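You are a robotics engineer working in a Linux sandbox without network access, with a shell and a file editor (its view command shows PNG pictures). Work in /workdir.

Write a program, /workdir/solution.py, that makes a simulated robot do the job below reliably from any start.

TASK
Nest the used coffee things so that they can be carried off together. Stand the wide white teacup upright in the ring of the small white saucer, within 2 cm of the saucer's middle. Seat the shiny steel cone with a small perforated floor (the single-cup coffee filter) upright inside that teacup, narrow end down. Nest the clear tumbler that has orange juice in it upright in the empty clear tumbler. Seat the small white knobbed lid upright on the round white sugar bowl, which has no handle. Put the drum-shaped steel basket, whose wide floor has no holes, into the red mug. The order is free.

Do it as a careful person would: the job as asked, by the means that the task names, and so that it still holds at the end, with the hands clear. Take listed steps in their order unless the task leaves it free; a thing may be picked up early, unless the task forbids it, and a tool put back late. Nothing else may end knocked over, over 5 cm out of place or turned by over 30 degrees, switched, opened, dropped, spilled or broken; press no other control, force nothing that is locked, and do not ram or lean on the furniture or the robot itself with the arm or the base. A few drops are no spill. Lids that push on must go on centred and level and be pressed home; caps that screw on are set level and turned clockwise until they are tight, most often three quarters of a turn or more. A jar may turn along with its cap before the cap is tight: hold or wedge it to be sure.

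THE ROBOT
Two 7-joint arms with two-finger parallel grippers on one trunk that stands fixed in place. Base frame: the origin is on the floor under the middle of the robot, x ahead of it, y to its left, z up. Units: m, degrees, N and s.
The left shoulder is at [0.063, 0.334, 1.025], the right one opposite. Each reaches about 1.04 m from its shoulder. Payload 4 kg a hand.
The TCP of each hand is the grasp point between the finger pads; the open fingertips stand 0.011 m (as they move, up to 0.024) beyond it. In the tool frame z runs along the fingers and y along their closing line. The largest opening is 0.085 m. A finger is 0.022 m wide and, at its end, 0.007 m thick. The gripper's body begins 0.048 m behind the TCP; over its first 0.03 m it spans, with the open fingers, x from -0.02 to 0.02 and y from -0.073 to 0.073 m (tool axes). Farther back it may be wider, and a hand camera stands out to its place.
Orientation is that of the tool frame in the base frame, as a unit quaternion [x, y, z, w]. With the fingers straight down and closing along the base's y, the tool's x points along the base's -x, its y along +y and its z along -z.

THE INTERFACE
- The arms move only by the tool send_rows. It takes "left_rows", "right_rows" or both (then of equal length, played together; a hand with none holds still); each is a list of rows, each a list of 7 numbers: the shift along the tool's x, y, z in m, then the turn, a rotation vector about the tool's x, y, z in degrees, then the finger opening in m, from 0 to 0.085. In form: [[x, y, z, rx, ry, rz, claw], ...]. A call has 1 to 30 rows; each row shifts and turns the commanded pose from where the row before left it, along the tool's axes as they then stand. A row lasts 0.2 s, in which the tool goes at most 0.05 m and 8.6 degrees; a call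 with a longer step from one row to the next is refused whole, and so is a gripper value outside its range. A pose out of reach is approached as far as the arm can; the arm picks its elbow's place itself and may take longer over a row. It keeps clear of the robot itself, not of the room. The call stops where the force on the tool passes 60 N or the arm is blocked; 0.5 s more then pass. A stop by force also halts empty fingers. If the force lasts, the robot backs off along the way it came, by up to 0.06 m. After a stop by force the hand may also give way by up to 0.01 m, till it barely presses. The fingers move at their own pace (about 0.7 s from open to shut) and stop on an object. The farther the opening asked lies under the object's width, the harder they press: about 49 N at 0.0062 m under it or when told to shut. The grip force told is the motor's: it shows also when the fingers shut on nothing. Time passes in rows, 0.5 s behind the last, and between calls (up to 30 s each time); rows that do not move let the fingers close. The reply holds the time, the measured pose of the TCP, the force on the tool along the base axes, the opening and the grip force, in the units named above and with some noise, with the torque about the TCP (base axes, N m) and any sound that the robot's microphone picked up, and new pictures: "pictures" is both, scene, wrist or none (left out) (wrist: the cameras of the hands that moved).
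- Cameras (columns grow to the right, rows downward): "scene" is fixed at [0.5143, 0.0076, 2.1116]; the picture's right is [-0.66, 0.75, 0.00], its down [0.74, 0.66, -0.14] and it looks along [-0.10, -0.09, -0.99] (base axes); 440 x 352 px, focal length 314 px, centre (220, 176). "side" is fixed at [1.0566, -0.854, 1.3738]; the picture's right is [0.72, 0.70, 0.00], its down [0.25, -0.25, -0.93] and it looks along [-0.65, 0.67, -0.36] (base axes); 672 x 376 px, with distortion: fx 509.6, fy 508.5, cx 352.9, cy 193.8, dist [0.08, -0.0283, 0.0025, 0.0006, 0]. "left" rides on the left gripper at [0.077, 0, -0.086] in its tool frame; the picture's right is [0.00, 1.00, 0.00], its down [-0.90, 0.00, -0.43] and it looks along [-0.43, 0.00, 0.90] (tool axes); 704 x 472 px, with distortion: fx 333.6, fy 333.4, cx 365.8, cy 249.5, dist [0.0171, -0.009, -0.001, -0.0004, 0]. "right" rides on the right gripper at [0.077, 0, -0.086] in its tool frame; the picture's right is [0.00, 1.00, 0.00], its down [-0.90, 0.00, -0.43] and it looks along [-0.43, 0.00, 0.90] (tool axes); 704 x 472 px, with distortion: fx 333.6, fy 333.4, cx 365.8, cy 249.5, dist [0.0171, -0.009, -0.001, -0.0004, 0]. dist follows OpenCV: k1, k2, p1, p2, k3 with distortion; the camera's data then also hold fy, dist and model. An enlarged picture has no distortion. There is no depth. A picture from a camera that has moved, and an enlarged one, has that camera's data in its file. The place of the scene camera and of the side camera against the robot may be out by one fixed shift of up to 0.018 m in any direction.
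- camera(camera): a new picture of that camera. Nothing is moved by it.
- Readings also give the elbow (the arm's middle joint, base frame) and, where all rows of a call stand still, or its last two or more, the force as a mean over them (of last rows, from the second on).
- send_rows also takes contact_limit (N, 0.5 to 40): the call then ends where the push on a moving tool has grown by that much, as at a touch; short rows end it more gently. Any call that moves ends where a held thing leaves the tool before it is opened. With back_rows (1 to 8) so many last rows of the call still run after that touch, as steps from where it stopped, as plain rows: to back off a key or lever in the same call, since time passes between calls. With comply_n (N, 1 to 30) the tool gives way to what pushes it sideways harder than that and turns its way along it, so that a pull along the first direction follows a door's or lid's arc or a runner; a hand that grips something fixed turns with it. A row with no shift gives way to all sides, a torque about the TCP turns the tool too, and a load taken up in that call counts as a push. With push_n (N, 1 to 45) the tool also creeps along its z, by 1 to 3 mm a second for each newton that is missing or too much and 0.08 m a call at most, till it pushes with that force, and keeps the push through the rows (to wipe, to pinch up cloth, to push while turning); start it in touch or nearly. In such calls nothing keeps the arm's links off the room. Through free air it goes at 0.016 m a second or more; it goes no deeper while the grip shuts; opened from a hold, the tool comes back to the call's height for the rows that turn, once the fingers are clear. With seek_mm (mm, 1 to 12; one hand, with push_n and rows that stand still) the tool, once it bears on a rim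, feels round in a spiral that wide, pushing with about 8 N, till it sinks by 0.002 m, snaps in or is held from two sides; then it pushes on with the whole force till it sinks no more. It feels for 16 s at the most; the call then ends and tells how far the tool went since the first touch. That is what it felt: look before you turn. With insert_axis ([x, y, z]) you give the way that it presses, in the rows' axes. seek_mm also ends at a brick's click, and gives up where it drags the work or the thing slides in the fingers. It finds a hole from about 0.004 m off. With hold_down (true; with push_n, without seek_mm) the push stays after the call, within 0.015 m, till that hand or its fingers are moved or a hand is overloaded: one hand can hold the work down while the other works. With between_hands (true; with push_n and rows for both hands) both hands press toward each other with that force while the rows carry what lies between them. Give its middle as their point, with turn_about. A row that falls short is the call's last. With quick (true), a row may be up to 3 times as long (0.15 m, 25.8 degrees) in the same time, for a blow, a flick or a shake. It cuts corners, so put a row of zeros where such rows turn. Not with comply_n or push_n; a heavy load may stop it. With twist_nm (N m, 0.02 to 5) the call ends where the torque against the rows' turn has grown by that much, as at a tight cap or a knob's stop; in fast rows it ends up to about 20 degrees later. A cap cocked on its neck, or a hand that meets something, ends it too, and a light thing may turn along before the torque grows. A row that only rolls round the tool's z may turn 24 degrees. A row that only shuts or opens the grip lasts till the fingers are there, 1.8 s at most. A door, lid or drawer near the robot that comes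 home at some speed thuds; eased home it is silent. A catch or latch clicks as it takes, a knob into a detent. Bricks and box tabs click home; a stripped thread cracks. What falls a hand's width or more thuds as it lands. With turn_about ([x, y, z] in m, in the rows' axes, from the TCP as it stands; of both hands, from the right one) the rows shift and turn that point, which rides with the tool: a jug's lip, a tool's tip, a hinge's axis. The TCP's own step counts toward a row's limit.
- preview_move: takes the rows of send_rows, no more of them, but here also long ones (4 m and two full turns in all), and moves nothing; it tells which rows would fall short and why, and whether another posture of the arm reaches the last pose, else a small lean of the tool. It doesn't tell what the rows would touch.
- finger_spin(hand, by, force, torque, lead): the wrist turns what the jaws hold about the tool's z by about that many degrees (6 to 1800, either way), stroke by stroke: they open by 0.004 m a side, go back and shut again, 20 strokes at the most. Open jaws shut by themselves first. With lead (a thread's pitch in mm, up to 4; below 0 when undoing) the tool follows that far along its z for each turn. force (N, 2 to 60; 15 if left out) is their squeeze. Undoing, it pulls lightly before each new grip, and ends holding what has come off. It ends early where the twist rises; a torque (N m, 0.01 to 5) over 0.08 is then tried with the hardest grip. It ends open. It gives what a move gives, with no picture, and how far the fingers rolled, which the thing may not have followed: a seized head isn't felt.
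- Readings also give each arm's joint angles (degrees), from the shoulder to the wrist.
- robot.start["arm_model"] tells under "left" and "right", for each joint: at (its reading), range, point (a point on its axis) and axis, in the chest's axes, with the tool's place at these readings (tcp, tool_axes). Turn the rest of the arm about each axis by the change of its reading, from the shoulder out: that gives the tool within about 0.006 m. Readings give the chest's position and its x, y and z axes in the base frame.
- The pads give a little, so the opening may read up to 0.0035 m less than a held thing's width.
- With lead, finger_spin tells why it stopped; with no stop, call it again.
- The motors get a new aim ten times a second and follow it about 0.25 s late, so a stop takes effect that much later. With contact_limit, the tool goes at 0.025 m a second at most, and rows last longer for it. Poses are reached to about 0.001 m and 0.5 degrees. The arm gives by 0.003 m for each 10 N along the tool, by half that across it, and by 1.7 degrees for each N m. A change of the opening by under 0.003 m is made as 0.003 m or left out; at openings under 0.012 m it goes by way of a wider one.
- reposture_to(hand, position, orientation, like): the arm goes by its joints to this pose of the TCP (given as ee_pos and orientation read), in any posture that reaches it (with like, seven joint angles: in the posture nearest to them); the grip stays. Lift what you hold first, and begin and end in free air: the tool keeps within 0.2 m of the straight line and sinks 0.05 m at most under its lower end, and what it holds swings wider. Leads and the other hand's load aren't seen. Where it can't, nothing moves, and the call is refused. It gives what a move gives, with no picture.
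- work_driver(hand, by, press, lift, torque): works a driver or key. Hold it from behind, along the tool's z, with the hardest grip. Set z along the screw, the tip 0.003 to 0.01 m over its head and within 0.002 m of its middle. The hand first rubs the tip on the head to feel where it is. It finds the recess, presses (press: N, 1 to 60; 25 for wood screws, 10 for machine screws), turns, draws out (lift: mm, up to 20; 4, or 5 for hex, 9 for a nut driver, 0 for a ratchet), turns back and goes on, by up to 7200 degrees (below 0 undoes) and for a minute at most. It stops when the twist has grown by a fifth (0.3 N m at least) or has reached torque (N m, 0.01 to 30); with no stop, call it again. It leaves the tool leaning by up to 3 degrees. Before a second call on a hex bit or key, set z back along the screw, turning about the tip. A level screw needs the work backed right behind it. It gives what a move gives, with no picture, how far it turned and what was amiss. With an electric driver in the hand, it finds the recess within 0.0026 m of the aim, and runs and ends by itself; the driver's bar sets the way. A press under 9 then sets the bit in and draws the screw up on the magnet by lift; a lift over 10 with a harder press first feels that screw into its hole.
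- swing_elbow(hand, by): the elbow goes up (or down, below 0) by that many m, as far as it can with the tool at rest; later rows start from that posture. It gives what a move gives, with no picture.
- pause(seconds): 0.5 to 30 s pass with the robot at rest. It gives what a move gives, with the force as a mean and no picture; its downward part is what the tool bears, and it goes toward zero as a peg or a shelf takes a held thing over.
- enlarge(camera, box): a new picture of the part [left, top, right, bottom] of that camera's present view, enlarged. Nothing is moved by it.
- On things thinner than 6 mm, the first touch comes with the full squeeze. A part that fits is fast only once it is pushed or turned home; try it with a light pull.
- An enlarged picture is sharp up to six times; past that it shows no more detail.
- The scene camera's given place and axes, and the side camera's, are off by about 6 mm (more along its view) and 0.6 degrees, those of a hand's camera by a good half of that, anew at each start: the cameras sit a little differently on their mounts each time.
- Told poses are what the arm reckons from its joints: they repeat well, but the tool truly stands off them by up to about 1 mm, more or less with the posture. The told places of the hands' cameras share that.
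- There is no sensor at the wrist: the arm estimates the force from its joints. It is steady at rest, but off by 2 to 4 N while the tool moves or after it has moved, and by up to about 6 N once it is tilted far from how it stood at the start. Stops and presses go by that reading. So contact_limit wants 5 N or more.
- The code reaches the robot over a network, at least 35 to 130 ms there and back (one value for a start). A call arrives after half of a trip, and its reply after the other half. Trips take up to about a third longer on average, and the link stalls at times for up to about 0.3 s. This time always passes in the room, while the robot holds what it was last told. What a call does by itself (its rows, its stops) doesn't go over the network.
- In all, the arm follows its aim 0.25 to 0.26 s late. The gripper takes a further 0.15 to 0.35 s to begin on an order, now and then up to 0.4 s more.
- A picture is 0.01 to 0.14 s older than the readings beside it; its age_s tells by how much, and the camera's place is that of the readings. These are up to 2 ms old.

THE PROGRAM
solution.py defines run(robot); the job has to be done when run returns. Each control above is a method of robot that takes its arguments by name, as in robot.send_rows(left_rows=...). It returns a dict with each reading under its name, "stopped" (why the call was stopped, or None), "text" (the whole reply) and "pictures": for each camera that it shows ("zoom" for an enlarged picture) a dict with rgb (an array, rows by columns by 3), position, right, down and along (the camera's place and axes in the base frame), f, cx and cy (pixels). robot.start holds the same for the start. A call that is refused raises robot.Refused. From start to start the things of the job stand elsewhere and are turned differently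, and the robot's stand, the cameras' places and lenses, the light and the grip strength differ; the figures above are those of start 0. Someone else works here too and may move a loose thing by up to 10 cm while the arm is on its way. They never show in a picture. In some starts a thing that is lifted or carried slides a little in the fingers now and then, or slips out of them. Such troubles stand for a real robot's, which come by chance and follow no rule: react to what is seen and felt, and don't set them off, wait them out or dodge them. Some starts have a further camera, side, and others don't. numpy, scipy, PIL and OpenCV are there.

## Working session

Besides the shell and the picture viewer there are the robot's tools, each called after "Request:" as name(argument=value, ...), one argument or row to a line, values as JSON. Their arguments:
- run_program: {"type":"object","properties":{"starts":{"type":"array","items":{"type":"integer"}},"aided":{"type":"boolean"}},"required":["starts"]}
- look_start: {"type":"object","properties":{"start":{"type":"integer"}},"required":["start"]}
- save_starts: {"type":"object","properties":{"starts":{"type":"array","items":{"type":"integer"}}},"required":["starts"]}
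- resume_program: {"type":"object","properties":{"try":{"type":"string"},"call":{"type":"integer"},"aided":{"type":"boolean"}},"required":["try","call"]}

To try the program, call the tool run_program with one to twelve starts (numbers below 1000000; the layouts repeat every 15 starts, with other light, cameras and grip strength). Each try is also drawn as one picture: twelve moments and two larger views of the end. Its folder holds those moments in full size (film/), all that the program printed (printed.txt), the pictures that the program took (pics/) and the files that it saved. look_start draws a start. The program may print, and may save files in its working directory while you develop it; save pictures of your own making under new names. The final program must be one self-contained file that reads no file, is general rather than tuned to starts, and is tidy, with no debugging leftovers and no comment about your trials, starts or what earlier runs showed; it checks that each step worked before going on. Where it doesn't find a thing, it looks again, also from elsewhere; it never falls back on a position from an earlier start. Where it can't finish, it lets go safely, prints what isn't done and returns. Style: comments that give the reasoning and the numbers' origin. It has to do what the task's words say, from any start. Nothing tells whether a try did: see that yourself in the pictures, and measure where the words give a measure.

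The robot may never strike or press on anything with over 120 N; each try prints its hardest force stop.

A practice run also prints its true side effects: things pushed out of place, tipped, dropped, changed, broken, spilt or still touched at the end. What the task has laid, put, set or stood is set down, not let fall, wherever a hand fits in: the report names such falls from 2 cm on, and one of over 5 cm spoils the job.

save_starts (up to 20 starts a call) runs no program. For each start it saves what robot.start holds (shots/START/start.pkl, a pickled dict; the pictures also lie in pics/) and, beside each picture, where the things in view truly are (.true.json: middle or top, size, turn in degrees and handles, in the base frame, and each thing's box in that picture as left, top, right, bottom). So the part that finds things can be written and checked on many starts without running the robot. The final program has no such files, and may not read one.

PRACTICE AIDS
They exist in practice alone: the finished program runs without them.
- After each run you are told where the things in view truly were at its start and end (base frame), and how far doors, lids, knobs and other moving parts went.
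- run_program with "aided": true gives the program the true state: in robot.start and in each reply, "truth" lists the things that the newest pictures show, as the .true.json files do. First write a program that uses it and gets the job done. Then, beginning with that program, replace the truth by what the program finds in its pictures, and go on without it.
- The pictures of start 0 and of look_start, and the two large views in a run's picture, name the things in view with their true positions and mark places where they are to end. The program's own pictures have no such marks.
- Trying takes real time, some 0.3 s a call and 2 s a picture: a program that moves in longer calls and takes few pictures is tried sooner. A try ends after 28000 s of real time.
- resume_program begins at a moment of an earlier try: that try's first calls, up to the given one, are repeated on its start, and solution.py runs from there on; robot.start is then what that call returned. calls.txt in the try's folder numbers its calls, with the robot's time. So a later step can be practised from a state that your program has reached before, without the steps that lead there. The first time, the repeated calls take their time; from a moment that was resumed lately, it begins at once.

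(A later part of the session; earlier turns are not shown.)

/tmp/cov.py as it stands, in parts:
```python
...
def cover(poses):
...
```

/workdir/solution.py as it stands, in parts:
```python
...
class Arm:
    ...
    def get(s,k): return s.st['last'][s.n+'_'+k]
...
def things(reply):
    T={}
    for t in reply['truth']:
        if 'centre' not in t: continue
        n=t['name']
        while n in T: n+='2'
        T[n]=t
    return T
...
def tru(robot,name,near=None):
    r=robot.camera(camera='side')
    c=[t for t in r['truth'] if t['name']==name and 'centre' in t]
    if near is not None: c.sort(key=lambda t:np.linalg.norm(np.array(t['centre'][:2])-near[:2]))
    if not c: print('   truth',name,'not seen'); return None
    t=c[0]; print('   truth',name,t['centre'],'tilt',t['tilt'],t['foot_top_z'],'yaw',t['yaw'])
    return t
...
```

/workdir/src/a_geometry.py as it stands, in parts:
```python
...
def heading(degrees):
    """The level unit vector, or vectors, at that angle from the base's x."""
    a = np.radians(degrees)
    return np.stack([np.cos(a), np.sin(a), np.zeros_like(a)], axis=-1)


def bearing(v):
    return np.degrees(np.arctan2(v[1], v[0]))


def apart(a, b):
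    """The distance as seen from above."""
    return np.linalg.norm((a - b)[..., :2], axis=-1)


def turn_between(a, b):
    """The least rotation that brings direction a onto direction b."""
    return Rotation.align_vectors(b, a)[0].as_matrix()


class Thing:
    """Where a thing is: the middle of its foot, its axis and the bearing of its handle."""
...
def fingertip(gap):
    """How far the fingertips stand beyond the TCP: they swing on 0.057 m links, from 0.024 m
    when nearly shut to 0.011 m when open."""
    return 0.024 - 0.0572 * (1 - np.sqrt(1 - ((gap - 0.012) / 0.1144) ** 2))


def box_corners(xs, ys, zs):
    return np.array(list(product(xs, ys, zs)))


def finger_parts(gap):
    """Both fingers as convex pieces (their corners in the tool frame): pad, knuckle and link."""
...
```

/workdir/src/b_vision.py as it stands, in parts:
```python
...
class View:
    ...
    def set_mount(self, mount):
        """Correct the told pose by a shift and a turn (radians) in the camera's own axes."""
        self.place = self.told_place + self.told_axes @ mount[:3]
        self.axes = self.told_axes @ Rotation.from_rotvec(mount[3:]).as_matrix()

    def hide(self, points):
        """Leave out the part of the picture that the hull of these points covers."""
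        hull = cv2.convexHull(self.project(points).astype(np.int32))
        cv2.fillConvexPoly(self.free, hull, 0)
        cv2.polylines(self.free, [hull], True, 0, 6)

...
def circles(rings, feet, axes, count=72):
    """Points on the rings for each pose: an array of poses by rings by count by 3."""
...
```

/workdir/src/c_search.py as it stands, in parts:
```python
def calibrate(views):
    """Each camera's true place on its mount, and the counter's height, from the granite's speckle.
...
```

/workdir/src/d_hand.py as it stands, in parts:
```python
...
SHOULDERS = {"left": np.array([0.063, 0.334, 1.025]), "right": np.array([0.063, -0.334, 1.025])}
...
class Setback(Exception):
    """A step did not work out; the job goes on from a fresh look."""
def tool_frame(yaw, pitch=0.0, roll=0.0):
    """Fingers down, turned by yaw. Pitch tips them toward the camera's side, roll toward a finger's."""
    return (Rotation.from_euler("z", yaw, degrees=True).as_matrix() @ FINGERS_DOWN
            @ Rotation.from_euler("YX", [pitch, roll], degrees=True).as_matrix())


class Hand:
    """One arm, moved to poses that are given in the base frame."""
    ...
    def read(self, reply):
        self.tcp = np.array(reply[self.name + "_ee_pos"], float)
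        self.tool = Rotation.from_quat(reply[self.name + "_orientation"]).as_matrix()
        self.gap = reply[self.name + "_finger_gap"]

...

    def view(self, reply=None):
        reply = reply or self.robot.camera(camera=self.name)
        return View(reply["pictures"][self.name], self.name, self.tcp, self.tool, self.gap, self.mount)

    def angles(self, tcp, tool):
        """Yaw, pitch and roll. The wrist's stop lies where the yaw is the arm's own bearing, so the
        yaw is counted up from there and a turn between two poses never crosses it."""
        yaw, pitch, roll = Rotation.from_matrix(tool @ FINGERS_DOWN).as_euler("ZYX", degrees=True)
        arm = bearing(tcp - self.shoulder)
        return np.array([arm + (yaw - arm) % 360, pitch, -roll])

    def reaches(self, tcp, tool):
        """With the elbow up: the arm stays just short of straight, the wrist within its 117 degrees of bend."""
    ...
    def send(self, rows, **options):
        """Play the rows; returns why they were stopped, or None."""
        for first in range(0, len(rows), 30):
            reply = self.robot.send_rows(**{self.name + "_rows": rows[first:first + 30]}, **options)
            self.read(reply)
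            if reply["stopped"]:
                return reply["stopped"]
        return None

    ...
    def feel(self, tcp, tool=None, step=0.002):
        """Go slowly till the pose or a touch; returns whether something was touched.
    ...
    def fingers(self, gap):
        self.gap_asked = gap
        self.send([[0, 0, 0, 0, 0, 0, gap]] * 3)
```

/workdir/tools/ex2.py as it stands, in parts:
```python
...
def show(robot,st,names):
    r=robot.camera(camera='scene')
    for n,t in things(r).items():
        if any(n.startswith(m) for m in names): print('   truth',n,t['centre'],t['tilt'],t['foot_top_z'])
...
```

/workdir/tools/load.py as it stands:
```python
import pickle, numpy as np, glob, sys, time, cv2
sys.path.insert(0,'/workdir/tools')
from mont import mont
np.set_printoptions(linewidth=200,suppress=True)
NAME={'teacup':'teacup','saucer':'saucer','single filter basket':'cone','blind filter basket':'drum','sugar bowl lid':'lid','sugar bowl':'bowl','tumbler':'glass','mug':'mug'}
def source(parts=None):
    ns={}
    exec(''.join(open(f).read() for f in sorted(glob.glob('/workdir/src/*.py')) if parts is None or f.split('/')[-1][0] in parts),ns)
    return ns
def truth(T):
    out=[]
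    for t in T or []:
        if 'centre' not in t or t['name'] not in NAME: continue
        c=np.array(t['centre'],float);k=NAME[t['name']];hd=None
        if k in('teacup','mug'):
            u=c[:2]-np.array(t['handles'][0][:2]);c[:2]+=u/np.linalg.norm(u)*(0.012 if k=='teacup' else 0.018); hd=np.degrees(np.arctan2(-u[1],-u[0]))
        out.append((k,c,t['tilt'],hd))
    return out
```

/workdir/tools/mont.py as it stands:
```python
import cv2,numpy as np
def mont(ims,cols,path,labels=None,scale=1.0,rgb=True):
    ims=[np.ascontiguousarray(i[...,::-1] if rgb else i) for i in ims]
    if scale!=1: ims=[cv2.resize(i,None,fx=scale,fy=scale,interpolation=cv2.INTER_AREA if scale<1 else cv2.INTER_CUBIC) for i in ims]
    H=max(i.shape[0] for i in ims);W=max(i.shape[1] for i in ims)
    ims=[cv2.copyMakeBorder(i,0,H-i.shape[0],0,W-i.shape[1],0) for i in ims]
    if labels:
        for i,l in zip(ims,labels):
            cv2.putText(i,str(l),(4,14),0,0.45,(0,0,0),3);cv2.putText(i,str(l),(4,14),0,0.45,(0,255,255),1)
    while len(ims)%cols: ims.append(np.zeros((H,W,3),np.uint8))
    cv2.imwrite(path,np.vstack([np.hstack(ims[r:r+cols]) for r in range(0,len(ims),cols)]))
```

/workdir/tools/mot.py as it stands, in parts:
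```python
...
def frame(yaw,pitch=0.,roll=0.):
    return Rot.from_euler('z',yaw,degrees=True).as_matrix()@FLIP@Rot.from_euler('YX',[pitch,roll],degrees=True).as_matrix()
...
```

```bash
cd /workdir; cat > /tmp/cov3.py <<'E'
exec(open('/tmp/cov.py').read().split('cover([')[0])
cover([(0.50,0.08,1.24,120,30),(0.55,0.07,1.24,180,22),(0.48,0.28,1.20,180,0),(0.42,0.36,1.22,215,45),(0.51,0.46,1.24,160,22),(0.48,0.52,1.24,255,22)])
E
python /tmp/cov3.py
cat > src/e_plan.py <<'E'


# ---------------------------------------------------------------------------------------------
# Planning
# ---------------------------------------------------------------------------------------------

# How a thing is taken and where it ends. The hand aims at the point that lies `height` over the
# thing's foot and `aside` from its axis, and puts that point `depth` beyond the TCP. The fingers
# come with the opening `enter` and go to `hold`; `width` is what they then read. `seat` is the
# height of the seated foot over the host's foot; the hand lets go `spare` above that.
Move = namedtuple("Move", "host height aside depth roll pitches enter hold width seat spare")
MOVES = {
    # No finger fits between a basket and its host, so the fingers spread inside the basket. Their
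    # joints give, which makes a soft hold that the opening does not show. The tips go as deep as
    # the basket's floor or taper allows, where the upright wall bears on their backs.
    "cone": Move("teacup", 0.0145, 0.0, fingertip(0.037), 0, (0, 10), 0.020, 0.037, None, 0.007, 0.0),
    # The teacup is wider than the hand opens: pinch its wall, 0.018 m deep and rolled with its flare.
    "teacup": Move("saucer", 0.0624, 0.0425, 0.006, 8, (0,), 0.020, 0.0, 0.004, 0.006, 0.0),
    # The knob lies 0.01 m up the pads, which keeps the tips off the lid's dome.
    "lid": Move("bowl", 0.031, 0.0, 0.014, 0, (10, 20), 0.040, 0.0, 0.019, 0.058, 0.0),
    # The basket's flange wedges in the mug 0.027 m under the rim. The knuckles would meet the rim
    # 0.006 m before that, so it slides the last 0.009 m by itself.
    "drum": Move("mug", 0.0064, 0.0, fingertip(0.037), 0, (0, 10), 0.020, 0.037, None, 0.0446, 0.009),
    # The tumblers hardly taper, so one sinks only 0.018 m into the other.
    "juice": Move("glass", 0.080, 0.0, 0.0, 0, (0, 15), OPEN, 0.0, 0.079, 0.074, 0.0),
}

# The gripper's body, its camera and the box opposite, as points in the tool frame.
HAND_BODY = np.vstack([box_corners((-0.02, 0.02), (-0.04, 0.0, 0.04), [-0.048]),
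                       box_corners((-0.055, 0.0, 0.05, 0.10), (-0.035, 0.035), [-0.075])])


def hand_points(tcp, tool, gap):
    return tcp + np.vstack(finger_parts(gap) + [HAND_BODY]) @ tool.T


def clearance(points, thing, body=True):
    """How far the points stay from the thing's handle and body, each taken as an upright cylinder."""
    cylinders = [(thing.foot, thing.shape.radius, thing.shape.height)] if body else []
    if thing.shape.handle:
        reach, height = thing.shape.handle
        if thing.handle is None:
            cylinders.append((thing.foot, reach, height))
        else:
            cylinders.append((thing.foot + (reach - 0.015) * heading(thing.handle), 0.015, height))
    return min((np.maximum(apart(points, foot) - radius, points[:, 2] - foot[2] - height).min()
                for foot, radius, height in cylinders), default=np.inf)


def grip_pose(thing, yaw, pitch, side):
    """TCP and tool axes that take the thing; side tells at which finger a pinched thing hangs."""
    move, lean = MOVES[thing.kind], turn_between(UP, thing.axis)
    tool = lean @ tool_frame(yaw, pitch, -side * move.roll)
    aim = thing.at(move.height) - side * move.aside * lean @ tool_frame(yaw)[:, 1]
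    return aim - move.depth * tool[:, 2], tool


def pose_cost(hand, tcp, tool, gap, handled, others):
    """Low for a pose with room round the hand and the wrist far from its stop; infinite out of reach."""
    yaw = hand.angles(tcp, tool)[0] - bearing(tcp - hand.shoulder)
    # Reach is also needed 0.02 m higher, where the fingers or the load come free.
    if abs(yaw - 180) > 150 or not hand.reaches(tcp + 0.02 * UP, tool):
        return np.inf
    points = hand_points(tcp, tool, gap)
    room = min([clearance(points, other) for other in others] + [clearance(points, handled, False)])
    return (max(0.0, 0.03 - room) / 0.01) ** 2 + ((yaw - 180) / 120) ** 2


def seated(kind, host):
    return Thing(kind, host.at(MOVES[kind].seat))


def plan(hands, thing, host, others):
    """The best hand, pitch and side for a move, with the yaws for taking and for placing."""
    move, goal = MOVES[thing.kind], seated(thing.kind, host)
    yaws = np.arange(0, 360, 15)
    best_cost, best = np.inf, None
    for hand, pitch, side in product(hands, move.pitches, (1, -1) if move.aside else (1,)):
        take, put = (np.array([pose_cost(hand, *grip_pose(at, yaw, pitch, side), move.enter, handled, rest)
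                               for yaw in yaws])
                     for at, handled, rest in ((thing, thing, others + [host]), (goal, host, others)))
        turn = (yaws[:, None] - yaws + 180) % 360 - 180
        stretch = sum(apart(at.foot, hand.shoulder) for at in (thing, host))
        # A basket's soft hold is surest with upright fingers.
        cost = take[:, None] + put + (turn / 120) ** 2 + 3 * stretch + (0.5 * pitch if move.width is None else 0)
        first, second = np.unravel_index(np.argmin(cost), cost.shape)
        if cost[first, second] < best_cost:
            best_cost, best = cost[first, second], (hand, pitch, side, yaws[first], yaws[second])
    if best is None:
        raise Setback(f"no hand reaches both the {thing.shape.label} and the {host.shape.label}")
    return best
E
```

```text
True [0.51 0.06 1.35] 150
True [0.59 0.07 1.35] 208
True [0.56 0.28 1.29] 187
True [0.41 0.36 1.34] 211
True [0.55 0.45 1.35] 144
True [0.49 0.56 1.35] 231
0.85  0 0 0 0 0 0 0 0 0 0 0 0 0 1 1 2 2
0.80  0 0 0 2 2 2 1 1 0 0 0 1 1 1 2 2 2
0.75  0 0 1 2 2 2 2 2 2 3 3 2 3 3 4 4 4
0.70  0 1 2 2 2 2 3 3 4 3 3 3 4 4 4 4 4
0.65  0 1 2 2 3 3 3 2 3 3 3 4 4 5 4 4 4
0.60  0 1 2 2 3 3 3 2 3 3 3 4 5 5 5 4 4
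0.55  1 2 2 2 2 3 4 4 4 4 4 5 5 6 5 5 4
0.50  0 1 1 2 2 4 4 4 5 5 2 6 6 6 5 4 5
0.45  0 1 1 2 2 4 4 4 4 3 3 5 5 6 5 4 4
0.40  0 1 1 2 3 2 3 3 4 4 3 4 4 6 5 5 4
0.35  1 1 1 2 3 2 1 1 3 3 2 3 4 4 4 5 4
0.30  1 1 1 2 2 0 0 1 1 2 2 2 3 2 2 3 2
```

```bash
cd /workdir; cat > src/f_job.py <<'E'


# ---------------------------------------------------------------------------------------------
# The job
# ---------------------------------------------------------------------------------------------

# The left hand's poses for the survey (x, y, z, yaw, pitch); the right hand takes their mirror
# images. They show each place in reach two to five times. The differing yaws and pitches are what
# separates a camera's mounting error from the counter's height.
SURVEY = [(0.50, 0.08, 1.24, 120, 30), (0.55, 0.07, 1.24, 180, 22), (0.48, 0.28, 1.20, 180, 0),
          (0.42, 0.38, 1.22, 215, 45), (0.48, 0.52, 1.24, 145, 20), (0.46, 0.54, 1.24, 225, 15),
          (0.48, 0.52, 1.24, 270, 22)]
PARK = (0.33, 0.48, 1.22, 180, 25)  # out of the other arm's way and over the tallest stack
WORKSPACE = ((0.55, 0.0), (0.32, 0.85))  # middle and half size of what the arms reach
HOVER = 0.09  # from this far over its grip, a thing shows whole past the fingers
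SHIFTED = 0.10  # how far the other worker may have moved a thing


class Job:
    def __init__(self, robot):
        self.robot = robot
        self.hands = [Hand(robot, name) for name in SHOULDERS]
        self.counter = None
        self.things = {}  # each kind where it was last seen
        self.missing = set(SHAPES)  # kinds that have to be looked for before they are used
        self.done = set()  # kinds that were seen to sit in their hosts

    # -- what is known

    def riders(self, kind):
        """The kind itself and all that sits in or on it."""
        return {kind}.union(*(self.riders(rider) for rider in self.done if MOVES[rider].host == kind))

    def others(self, *kinds):
        left_out = set().union(*map(self.riders, kinds))
        return [thing for kind, thing in self.things.items() if kind not in left_out]

    def note(self, thing):
        self.things[thing.kind] = thing
        self.missing.discard(thing.kind)
        for rider in self.done:
            if MOVES[rider].host == thing.kind:
                self.note(seated(rider, thing))

    # -- getting about

    def safe_height(self, hand, goal):
        """The TCP's height at which hand and load pass over all that is, or may now be, near the way."""
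        load, way = hand.load, np.linspace(hand.tcp, goal, 20)
        # Hand and load reach 0.07 m to the side; they hang by up to 0.024 m or the load's height.
        tops = [thing.top[2] for thing in (self.others(load.kind) if load else self.others())
                if apart(way, thing.foot).min() < thing.shape.radius + 0.07 + SHIFTED]
        hang = max(0.024, hand.tcp[2] - load.foot[2]) if load else 0.024
        return max(tops + [self.counter or 0.0]) + hang + 0.015

    def travel(self, hand, tcp, tool):
        """Go to the point, or to the safe height over it."""
        height = self.safe_height(hand, tcp)
        if hand.tcp[2] < height - 0.005:
            hand.move(np.r_[hand.tcp[:2], height], step=0.03)
        hand.move(np.r_[tcp[:2], max(tcp[2], height)], tool)

    def go_mirrored(self, hand, pose, shift=(0.0, 0.0, 0.0)):
        x, y, z, yaw, pitch = pose
        self.travel(hand, np.array([x, hand.side * y, z]) + shift, tool_frame(hand.side * yaw, pitch))

    def park(self, hand):
        if np.linalg.norm(hand.tcp * [1, hand.side, 1] - PARK[:3]) > 0.02:
            self.go_mirrored(hand, PARK)

    def make_way_for(self, hand):
        self.park(next(other for other in self.hands if other is not hand))

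    def sight(self, hand, point, tool, height):
        """A picture with the point right before the camera, where fingers and load don't hide it."""
        beside = point - tool[:, 0] * (CAMERA_IN_TOOL[0] - 0.005)
        self.travel(hand, beside + tool[:, 2] * (height - beside[2]) / tool[2, 2], tool)
        return hand.view()

    # -- looking

    def survey(self, shift=(0.0, 0.0, 0.0), views=()):
        """Look over the whole counter with both hands, for all that is missing."""
        views = list(views)
        for hand in self.hands:
            self.make_way_for(hand)
            hand.gap_asked = OPEN
            for pose in SURVEY:
                self.go_mirrored(hand, pose, shift)
                views.append(hand.view())
        if self.counter is None:
            calibration = calibrate(views)
            if calibration is None:
                return
            mounts, self.counter = calibration
            for hand in self.hands:
                hand.mount = mounts[hand.name]
            for view in views:
                view.set_mount(mounts[view.hand])
        for kind in SHAPES:
            if kind in self.missing:
                self.pick_out(kind, views, *WORKSPACE)

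    def pick_out(self, kind, views, middle, reach):
        known = [other for other in self.others(kind) if other.kind not in self.missing]
        thing = search(kind, views, self.counter, middle, reach, known)
        if thing:
            self.note(thing)

    def look_around(self, hand, kind):
        """Look for a thing from three places over where it last was."""
        last = self.things[kind]
        tool = hand.tool if hand.load else tool_frame(bearing(last.foot - hand.shoulder) + 180, 20)
        ahead = heading(bearing(tool[:, 0]))
        views = []
        for along, across in ((-0.08, -0.04), (0.0, 0.04), (0.06, -0.04)):
            point = np.r_[last.foot[:2], self.counter + 0.05] + along * ahead + across * np.cross(UP, ahead)
            views.append(self.sight(hand, point, tool, self.counter + 0.24))
            hide_load(views[-1], hand.load)
        self.pick_out(kind, views, last.foot[:2], (SHIFTED + 0.05,) * 2)

    def locate(self, kind):
        """The thing as last seen; if it is missing, look near its last place, then everywhere, twice."""
        if kind in self.missing and kind in self.things:
            hand = min(self.hands, key=lambda h: apart(h.shoulder, self.things[kind].foot))
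            self.make_way_for(hand)
            hand.gap_asked = OPEN
            self.look_around(hand, kind)
        for shift in ((-0.04, 0.05, 0.0), (-0.02, -0.05, -0.02)):
            if kind in self.missing:
                self.survey(shift)
        if kind in self.missing:
            raise Setback(f"the {SHAPES[kind].label} is not to be seen")
        return self.things[kind]

    def still_there(self, kind, view, least=0.42):
        """Whether a close picture shows the thing within a few millimetres of its place, which it refines."""
        thing, score = fit(self.things[kind], [view], 0.003)
        if score < least:
            self.missing.add(kind)
            return False
        self.note(thing)
        return True

    def check_load(self, hand, view):
        """Measure how the load hangs, and leave it out of the picture."""
        expected = hand.load
        move = MOVES[expected.kind]
        thing, score = fit(expected, [view], 0.003, 0.003, 4)
        if (score < 0.2) if move.width is None else (hand.gap < move.width - 0.003):
            self.lose_load(hand)
            raise Setback(f"the {expected.shape.label} is no longer in the hand")
        if thing.tilt > 8 or np.linalg.norm(thing.top - expected.top) > 0.004:
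            hand.load = thing
        hide_load(view, hand.load)

    def lose_load(self, hand):
        load, hand.load = hand.load, None
        self.note(Thing(load.kind, np.r_[load.foot[:2], self.counter]))
        self.missing.add(load.kind)

    def inspect(self, hand, kind):
        """Look from two places whether the thing sits in its host."""
        goal = seated(kind, self.things[MOVES[kind].host])
        views = [hand.view(), self.sight(hand, goal.top, hand.tool, goal.top[2] + 0.08)]
        thing, score = fit(goal, views, 0.004, 0.004, 5)
        self.note(thing)
        if score < 0.3:
            self.missing.add(kind)
        elif apart(thing.foot, goal.foot) < 0.008 and abs(thing.foot[2] - goal.foot[2]) < 0.012 and thing.tilt < 12:
            self.done.add(kind)

    # -- handling

    def take(self, hand, kind, yaw, pitch, side):
        move = MOVES[kind]
        hand.gap_asked = move.enter
        tcp, tool = grip_pose(self.things[kind], yaw, pitch, side)
        self.travel(hand, tcp + HOVER * UP, tool)
        # The second look is from where the fingertips are just clear of the thing's top.
        for height in (HOVER, 0.035):
            if np.linalg.norm(tcp + height * UP - hand.tcp) > 0.01:
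                hand.move(tcp + height * UP, tool, step=0.03)
            if not self.still_there(kind, hand.view(), 0.42 if height == HOVER else 0.3):
                raise Setback(f"the {SHAPES[kind].label} is not where it was")
            tcp, tool = grip_pose(self.things[kind], yaw, pitch, side)
        hand.move(tcp + 0.027 * UP, tool)
        hand.feel(tcp, tool, step=0.004)
        if hand.tcp[2] > tcp[2] + 0.003:
            self.missing.add(kind)
            raise Setback(f"the fingers met something over the {SHAPES[kind].label}")
        hand.fingers(move.hold)
        if move.width and abs(hand.gap - move.width) > 0.003:
            hand.fingers(move.enter)
            self.missing.add(kind)
            raise Setback(f"the fingers did not close on the {SHAPES[kind].label}")
        hand.load = self.things[kind]
        hand.move(hand.tcp + 0.02 * UP, step=0.008)
        self.check_load(hand, hand.view())

    def put(self, hand, kind, yaw, pitch, side):
        move = MOVES[kind]
        host = self.things[move.host]
        tool = grip_pose(seated(kind, host), yaw, pitch, side)[1]
        view = self.sight(hand, host.top, tool, hand.pose_for(host.top + 0.015 * UP, tool)[0][2])
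        self.check_load(hand, view)
        if not self.still_there(move.host, view):
            self.look_around(hand, move.host)
            raise Setback(f"the {host.shape.label} is not where it was")
        host = self.things[move.host]
        self.travel(hand, *hand.pose_for(host.top + 0.015 * UP, tool))
        hand.move(*hand.pose_for(host.top + 0.008 * UP, tool), step=0.02)
        self.check_load(hand, hand.view())
        hand.move(*hand.pose_for(host.top + 0.005 * UP, tool))
        seat = seated(kind, host).foot
        if move.width is None:
            hand.feel(*hand.pose_for(seat + move.spare * UP, tool), step=0.004)
        else:
            hand.feel(*hand.pose_for(seat - 0.006 * UP, tool))
        if hand.load.foot[2] > seat[2] + move.spare + 0.007:
            raise Setback(f"the {SHAPES[kind].label} did not go into the {host.shape.label}")
        if kind == "juice":
            hand.send([[0, 0, 0, *(hand.tool[2] * 1.0).tolist(), 0.0]] * 14, push_n=4, insert_axis=(-hand.tool[2]).tolist())
        self.let_go(hand)

    def let_go(self, hand):
        load = hand.load
        hand.fingers(MOVES[load.kind].enter)
        hand.load = None
        self.note(load)
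        hand.move(hand.tcp + 0.03 * UP, step=0.01)
        hand.move(hand.tcp + (HOVER - 0.03) * UP)

    def put_back(self, hand):
        origin = self.things[hand.load.kind]
        tcp, tool = hand.pose_for(origin.foot, hand.tool)
        self.travel(hand, tcp, tool)
        hand.move(tcp + 0.02 * UP, tool, step=0.02)
        hand.feel(tcp - (0.004 * UP if MOVES[origin.kind].width else 0.0), tool)
        self.let_go(hand)

    def transfer(self, kind):
        thing, host = self.locate(kind), self.locate(MOVES[kind].host)
        hand, pitch, side, take_yaw, put_yaw = plan(self.hands, thing, host, self.others(kind, host.kind))
        self.make_way_for(hand)
        try:
            self.take(hand, kind, take_yaw, pitch, side)
            self.put(hand, kind, put_yaw, pitch, side)
        finally:
            if hand.load:
                self.put_back(hand)
        self.inspect(hand, kind)

    def work(self):
        self.survey(views=[hand.view(self.robot.start) for hand in self.hands])
        for kind in MOVES:
            for _ in range(4):
                if kind not in self.done:
                    try:
                        self.transfer(kind)
                    except Setback as setback:
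                        print(f"Setback: {setback}.")
        for hand in self.hands:
            self.park(hand)


def hide_load(view, load):
    if load:
        outline = [(load.shape.radius, 0.0), (load.shape.radius, load.shape.rings[0][1])]
        view.hide(circles(outline, load.foot[None], load.axis[None], 24).reshape(-1, 3))


def run(robot):
    job = Job(robot)
    job.work()
    for kind, move in MOVES.items():
        if kind not in job.done:
            print(f"Not done: the {SHAPES[kind].label} is not seated in or on the {SHAPES[move.host].label}.")
E
python - <<'E'
s=open('/workdir/src/d_hand.py').read()
s=s.replace('''    def view(self, reply=None):''','''    def pose_for(self, foot, tool):
        """TCP and tool axes, near those given, at which the load stands upright with its foot there."""
        _, foot_in_tool, axis_in_tool = self.carried
        tool = turn_between(tool @ axis_in_tool, UP) @ tool
        return foot - tool @ foot_in_tool, tool

    def view(self, reply=None):''')
open('/workdir/src/d_hand.py','w').write(s)
E
cat > tools/harness.py <<'E'


# ======================= development harness =======================
import pickle as _pk, time as _tm, traceback as _tb, builtins as _bi, sys as _sys
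_NAME={'teacup':'teacup','saucer':'saucer','single filter basket':'cone','blind filter basket':'drum','sugar bowl lid':'lid','sugar bowl':'bowl','tumbler':'glass','mug':'mug'}
_S={'truth':[],'t':0,'views':[],'known':{},'n':0,'fits':[]}
_LOG=open('log.txt','w')
def _log(*a): _LOG.write(f"[{_S['n']} {_S['t']:.1f}] "+' '.join(map(str,a))+'\n'); _LOG.flush()
def print(*a): _log('PRINT',*a); _bi.print(*a)
def _r(v,n=1,k=1000): return np.round(np.asarray(v,float)*k,n).tolist()
def _truth(T):
    out=[]
    for t in T or []:
        if 'centre' not in t or t['name'] not in _NAME: continue
        c=np.array(t['centre'],float);k=_NAME[t['name']]
        if k in('teacup','mug') and t.get('handles'):
            u=c[:2]-np.array(t['handles'][0][:2]);c[:2]+=u/np.linalg.norm(u)*(0.012 if k=='teacup' else 0.018)
        out.append((k,c,t['tilt'],t['foot_top_z']))
    return out
def _true(kind,p):
    L=[t for t in _S['truth'] if t[0]==kind.replace('juice','glass')]
    return min(L,key=lambda t:np.linalg.norm(t[1]-p)) if L else None
class _Robot:
    def __init__(s,r): s.r=r; s.start=r.start; s.Refused=r.Refused; _S['truth']=_truth(r.start.get('truth')); _S['raw']=r.start.get('truth')
    def __getattr__(s,name):
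        def call(**k):
            rep=getattr(s.r,name)(**k); _S['n']+=1; _S['t']=rep.get('t',_S['t'])
            old=_S['truth']; _S['truth']=_truth(rep.get('truth')); _S['raw']=rep.get('truth')
            if name=='send_rows':
                h='left' if 'left_rows' in k else 'right'; rows=k[h+'_rows']; p=np.array(rep[h+'_ee_pos'])
                who=_sys._getframe(2).f_code.co_name+'<'+_sys._getframe(3).f_code.co_name
                ch=''
                for t in _S['truth']:
                    o=[q for q in old if q[0]==t[0]]
                    if o and min(np.linalg.norm(q[1]-t[1])+abs(q[2]-t[2])*0.001 for q in o)>0.0019: ch+=f" *{t[0]} {t[1].round(3).tolist()} tilt {t[2]} foot {t[3][0]}"
                extra=[l for l in rep['text'].split('\n') if 'sound' in l.lower() or 'heard' in l.lower()]
                _log(f"  {h[0]} {who} n={len(rows)} p={p.round(4).tolist()} gap={rep[h+'_finger_gap']} gf={rep[h+'_gripper_force']} F={rep[h+'_contact_force']}",('STOP '+rep['stopped'][:150]) if rep['stopped'] else '',ch,*extra)
            return rep
        return call
_view0=Hand.view
def _view(s,reply=None):
    reply=reply or s.robot.camera(camera=s.name)
    v=_view0(s,reply); v.idx=len(_S['views'])
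    _S['views'].append(dict(pic=reply['pictures'][s.name],hand=s.name,tcp=s.tcp,tool=s.tool,gap=s.gap,truth=_S['raw'],carried=s.carried,call=_S['n'],who=_sys._getframe(1).f_code.co_name+'<'+_sys._getframe(2).f_code.co_name))
    return v
Hand.view=_view
_fit0=fit
def fit(thing,views,*a,**k):
    r,sc=_fit0(thing,views,*a,**k); who=_sys._getframe(1).f_code.co_name
    if who!='search':
        c=r.at(r.shape.height/2); t=_true(r.kind,c)
        _S['fits'].append(dict(who=who,kind=r.kind,views=[v.idx for v in views],foot0=thing.foot,axis0=thing.axis,foot=r.foot,axis=r.axis,score=sc,args=a))
        _log(f"fit {who} {r.kind} v{[v.idx for v in views]} score {sc:.2f} moved {_r(c-thing.at(r.shape.height/2))} tilt {r.tilt:.1f}",'' if t is None else f"| err {_r(c-t[1])} true tilt {t[2]}")
    return r,sc
fit.__doc__=None
_search0=search
def search(kind,views,*a):
    r=_search0(kind,views,*a)
    if r is None: _log('search',kind,'NONE',[v.idx for v in views])
    else:
        c=r.at(r.shape.height/2); t=_true(kind,c); _log('search',kind,r.foot.round(4).tolist(),r.handle,'' if t is None else f"err {_r(c-t[1])}")
    return r
_plan0=plan
def plan(hands,thing,*a):
    r=_plan0(hands,thing,*a); _log('PLAN',thing.kind,r[0].name,*r[1:]); return r
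_run0=run
def run(robot):
    _j0=Job.__init__
    def _j(s,r): _j0(s,r); _S['job']=s
    Job.__init__=_j
    try: _run0(_Robot(robot))
    except Exception: _log(_tb.format_exc()); _bi.print(_tb.format_exc()[-600:])
    finally:
        j=_S['job']; _log('END',sorted(j.done),j.counter)
        _pk.dump(dict(views=_S['views'],fits=_S['fits'],mounts={h.name:h.mount for h in j.hands},counter=j.counter),open('dev.pkl','wb'))
E
cat > tools/build.sh <<'E'
#!/bin/sh
cd /workdir; cat src/*.py > solution.py
[ "$1" = dev ] && cat tools/harness.py >> solution.py
python -c "import ast;ast.parse(open('/workdir/solution.py').read())" && wc -l solution.py
E
chmod +x tools/build.sh; tools/build.sh dev
cat > /tmp/p1.py <<'E'
import sys; sys.path.insert(0,'tools')
from load import *
ns=source(); globals().update(ns)
import json
class Rb: start={n+k:v for n in('left','right') for k,v in{'_ee_pos':[0,0,1],'_orientation':[0,1,0,0],'_finger_gap':0.085}.items()}
H=[Hand(Rb,n) for n in('left','right')]
for p in SURVEY: print(H[0].reaches(np.array(p[:3]),tool_frame(*p[3:])),end=' ')
for s in range(15):
    T=[]
    for f in glob.glob(f'shots/{s}/pics/*scene*.true.json')+glob.glob(f'shots/{s}/pics/*.true.json'):
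        j=json.load(open(f)); j=j if isinstance(j,list) else [v for v in j.values() if isinstance(v,list)][0]
        for t in truth(j):
            if not any(q[0]==t[0] and np.linalg.norm(q[1]-t[1])<0.01 for q in T): T.append(t)
    th={}
    for k,c,_,hd in sorted(T,key=lambda t:-t[1][1]):
        if k=='glass' and 'juice' not in th: k='juice'
        th[k]=Thing(k,[*c[:2],0.91],handle=hd if k=='teacup' else None)
    t=time.time(); o=''
    for k,m in MOVES.items():
        if k not in th or m.host not in th: o+=f' {k} ?'; continue
        r=plan(H,th[k],th[m.host],[t for t in th.values() if t.kind not in(k,m.host)]); 
        g=grip_pose(th[k],r[3],r[1],r[2]); room=min(clearance(hand_points(*g,m.enter),t) for t in th.values() if t.kind!=k)
        o+=f" {k}:{r[0].name[0]} p{r[1]} s{r[2]} {r[3]}>{r[4]} ({room*1000:.0f})"
        th[k]=seated(k,th[m.host])
    print(s,o,round(time.time()-t,1))
E
python /tmp/p1.py
```

```text
950 solution.py
True True True True True True True 0  cone:l p0 s1 210>270 (73) teacup:l p0 s1 195>180 (13) lid:l p10 s1 150>150 (58) drum:r p0 s1 225>195 (29) juice:r p0 s1 195>180 (139) 0.2
1  cone:l p0 s1 120>90 (47) teacup:l p0 s1 165>165 (13) lid:r p10 s1 210>210 (37) drum:r p0 s1 90>135 (22) juice:r p0 s1 180>165 (73) 0.2
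2  cone:l p0 s1 120>90 (47) teacup:l p0 s1 165>165 (13) lid:r p20 s1 195>210 (32) drum:r p0 s1 150>150 (21) juice:r p0 s1 210>195 (35) 0.3
3  cone:l p0 s1 120>90 (43) teacup:l p0 s1 180>180 (13) lid:l p10 s1 150>150 (62) drum:r p0 s1 180>165 (63) juice:r p0 s1 195>180 (121) 0.3
4  cone:l p0 s1 210>270 (39) teacup:l p0 s1 210>195 (13) lid:l p10 s1 150>150 (51) drum:r p0 s1 105>150 (21) juice:r p0 s1 195>180 (67) 0.3
5  cone:l p0 s1 120>90 (47) teacup:l p0 s1 195>180 (13) lid:r p20 s1 180>195 (34) drum:r p0 s1 150>165 (27) juice:r p0 s1 180>165 (54) 0.3
6  cone:l p0 s1 120>90 (47) teacup:l p0 s1 180>180 (13) lid:r p10 s1 210>210 (45) drum:r p0 s1 120>135 (30) juice:r p0 s1 180>165 (85) 0.3
7  cone:l p0 s1 210>270 (37) teacup:l p0 s1 210>195 (13) lid:l p10 s1 150>150 (54) drum:r p0 s1 150>165 (29) juice:r p0 s1 210>195 (36) 0.3
8  cone:l p0 s1 210>270 (42) teacup:l p0 s1 195>180 (13) lid:r p10 s1 210>210 (68) drum:r p0 s1 105>135 (22) juice:r p0 s1 195>180 (55) 0.2
9  cone:l p0 s1 210>270 (37) teacup:l p0 s1 195>195 (13) lid:l p20 s1 135>150 (37) drum:r p0 s1 195>180 (43) juice:r p0 s1 195>180 (85) 0.2
10  cone:l p0 s1 210>270 (29) teacup:l p0 s1 210>195 (13) lid:l p10 s1 150>150 (52) drum:r p0 s1 90>135 (31) juice:r p0 s1 195>180 (61) 0.2
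11  cone:l p0 s1 210>270 (42) teacup:l p0 s1 195>195 (13) lid:l p10 s1 150>150 (42) drum:r p0 s1 195>180 (61) juice:r p0 s1 195>180 (147) 0.3
12  cone:l p0 s1 120>90 (60) teacup:l p0 s1 195>195 (13) lid:l p10 s1 150>150 (33) drum:r p0 s1 195>180 (49) juice:r p0 s1 195>180 (76) 0.2
13  cone:l p0 s1 195>270 (30) teacup:l p0 s1 195>180 (13) lid:r p10 s1 210>210 (35) drum:r p0 s1 195>180 (12) juice:r p0 s1 240>210 (27) 0.3
14  cone:l p0 s1 210>270 (47) teacup:l p0 s1 195>180 (13) lid:l p20 s1 135>150 (38) drum:r p0 s1 195>180 (47) juice:r p0 s1 195>195 (52) 0.3
```

Request:
run_program(
  starts=[30,31],
  aided=true,
)

```text
start 30: the program ran to its end; ended at 230 s after 150 calls; force stops 0; side effects: none; picture: runs/010_start30/film.png
truly, at the start (base frame, m): teacup middle [0.485, 0.399, 0.941], turned -90.0 degrees; saucer middle [0.645, 0.253, 0.92], turned -50.0 degrees; single filter basket middle [0.48, 0.199, 0.923], turned -100.0 degrees; teacup top [0.485, 0.411, 0.917], turned -90.0 degrees; sugar bowl lid middle [0.481, -0.026, 0.928], turned 36.0 degrees; sugar bowl middle [0.634, 0.049, 0.942], turned 65.0 degrees; tumbler middle [0.555, -0.194, 0.956], turned 64.0 degrees; tumbler middle [0.481, -0.442, 0.956], turned -146.0 degrees; blind filter basket middle [0.643, -0.087, 0.922], turned -84.0 degrees; mug middle [0.55, -0.573, 0.957], turned -174.0 degrees
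truly, at the end (base frame, m): teacup middle [0.641, 0.244, 0.947], turned -107.0 degrees; saucer middle [0.645, 0.253, 0.92], turned -50.0 degrees; single filter basket middle [0.644, 0.255, 0.936], turned -58.0 degrees; teacup top [0.645, 0.255, 0.923], turned -107.0 degrees; sugar bowl lid middle [0.635, 0.048, 0.99], turned 36.0 degrees; sugar bowl middle [0.634, 0.049, 0.942], turned 65.0 degrees; tumbler middle [0.482, -0.442, 1.03], turned 63.0 degrees; tumbler middle [0.482, -0.442, 0.956], turned -135.0 degrees; blind filter basket middle [0.565, -0.571, 0.935], turned -126.0 degrees; mug middle [0.55, -0.573, 0.957], turned -175.0 degrees
truly, parts that move: power button slides from 0 (shut) to 2 (open) mm: -0 at the start, -0 to -0 on the way, -0 at the end; one-cup button slides from 0 (shut) to 2 (open) mm: -0 at the start, -0 to -0 on the way, -0 at the end; two-cup button slides from 0 (shut) to 2 (open) mm: -0 at the start, -0 to -0 on the way, -0 at the end; hot water button slides from 0 (shut) to 2 (open) mm: -0 at the start, -0 to -0 on the way, -0 at the end; grind size dial turns from 0 (shut) to 120 (open) degrees: 60 at the start, 60 to 60 on the way, 60 at the end; steam knob turns from 0 (shut) to 90 (open) degrees: 0 at the start, 0 to 0 on the way, 0 at the end; steam wand turns from 0 (shut) to 38 (open) degrees: -0 at the start, -0 to -0 on the way, -0 at the end

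start 31: the program ran to its end; ended at 347 s after 248 calls; force stops 0; side effects: none; picture: runs/010_start31/film.png
truly, at the start (base frame, m): teacup middle [0.473, 0.188, 0.941], turned -90.0 degrees; saucer middle [0.654, 0.212, 0.92], turned 103.0 degrees; single filter basket middle [0.557, 0.039, 0.923], turned -105.0 degrees; teacup top [0.473, 0.2, 0.917], turned -90.0 degrees; sugar bowl lid middle [0.51, -0.084, 0.928], turned 13.0 degrees; sugar bowl middle [0.662, -0.07, 0.942], turned -175.0 degrees; tumbler middle [0.476, -0.23, 0.956], turned -169.0 degrees; tumbler middle [0.586, -0.554, 0.956], turned 171.0 degrees; blind filter basket middle [0.668, -0.179, 0.922], turned -117.0 degrees; mug middle [0.683, -0.319, 0.957], turned 42.0 degrees
truly, at the end (base frame, m): teacup middle [0.655, 0.2, 0.947], turned -90.0 degrees; saucer middle [0.654, 0.212, 0.92], turned 103.0 degrees; single filter basket middle [0.655, 0.213, 0.936], turned -134.0 degrees; teacup top [0.655, 0.212, 0.923], turned -90.0 degrees; sugar bowl lid middle [0.662, -0.07, 0.986], turned 13.0 degrees; sugar bowl middle [0.662, -0.07, 0.942], turned -175.0 degrees; tumbler middle [0.585, -0.555, 1.03], turned 144.0 degrees; tumbler middle [0.585, -0.555, 0.956], turned -175.0 degrees; blind filter basket middle [0.663, -0.333, 0.935], turned -30.0 degrees; mug middle [0.68, -0.321, 0.957], turned 40.0 degrees
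truly, parts that move: power button slides from 0 (shut) to 2 (open) mm: -0 at the start, -0 to -0 on the way, -0 at the end; one-cup button slides from 0 (shut) to 2 (open) mm: -0 at the start, -0 to -0 on the way, -0 at the end; two-cup button slides from 0 (shut) to 2 (open) mm: -0 at the start, -0 to -0 on the way, -0 at the end; grind size dial turns from 0 (shut) to 120 (open) degrees: 60 at the start, 60 to 60 on the way, 60 at the end; hot water button slides from 0 (shut) to 2 (open) mm: -0 at the start, -0 to -0 on the way, -0 at the end; kitchen scale tare button slides from 0 (shut) to 2 (open) mm: -0 at the start, -0 to -0 on the way, -0 at the end; base cupboard door turns from 0 (shut) to 108 (open) degrees: 0 at the start, 0 to 0 on the way, 0 at the end; top drawer slides from 0 (shut) to 475 (open) mm: 0 at the start, 0 to 0 on the way, 0 at the end
Setback: the drum basket did not go into the red mug.
Setback: the tumbler with juice did not go into the empty tumbler.
Setback: the tumbler with juice did not go into the empty tumbler.
Setback: the tumbler with juice did not go into the empty tumbler.
```

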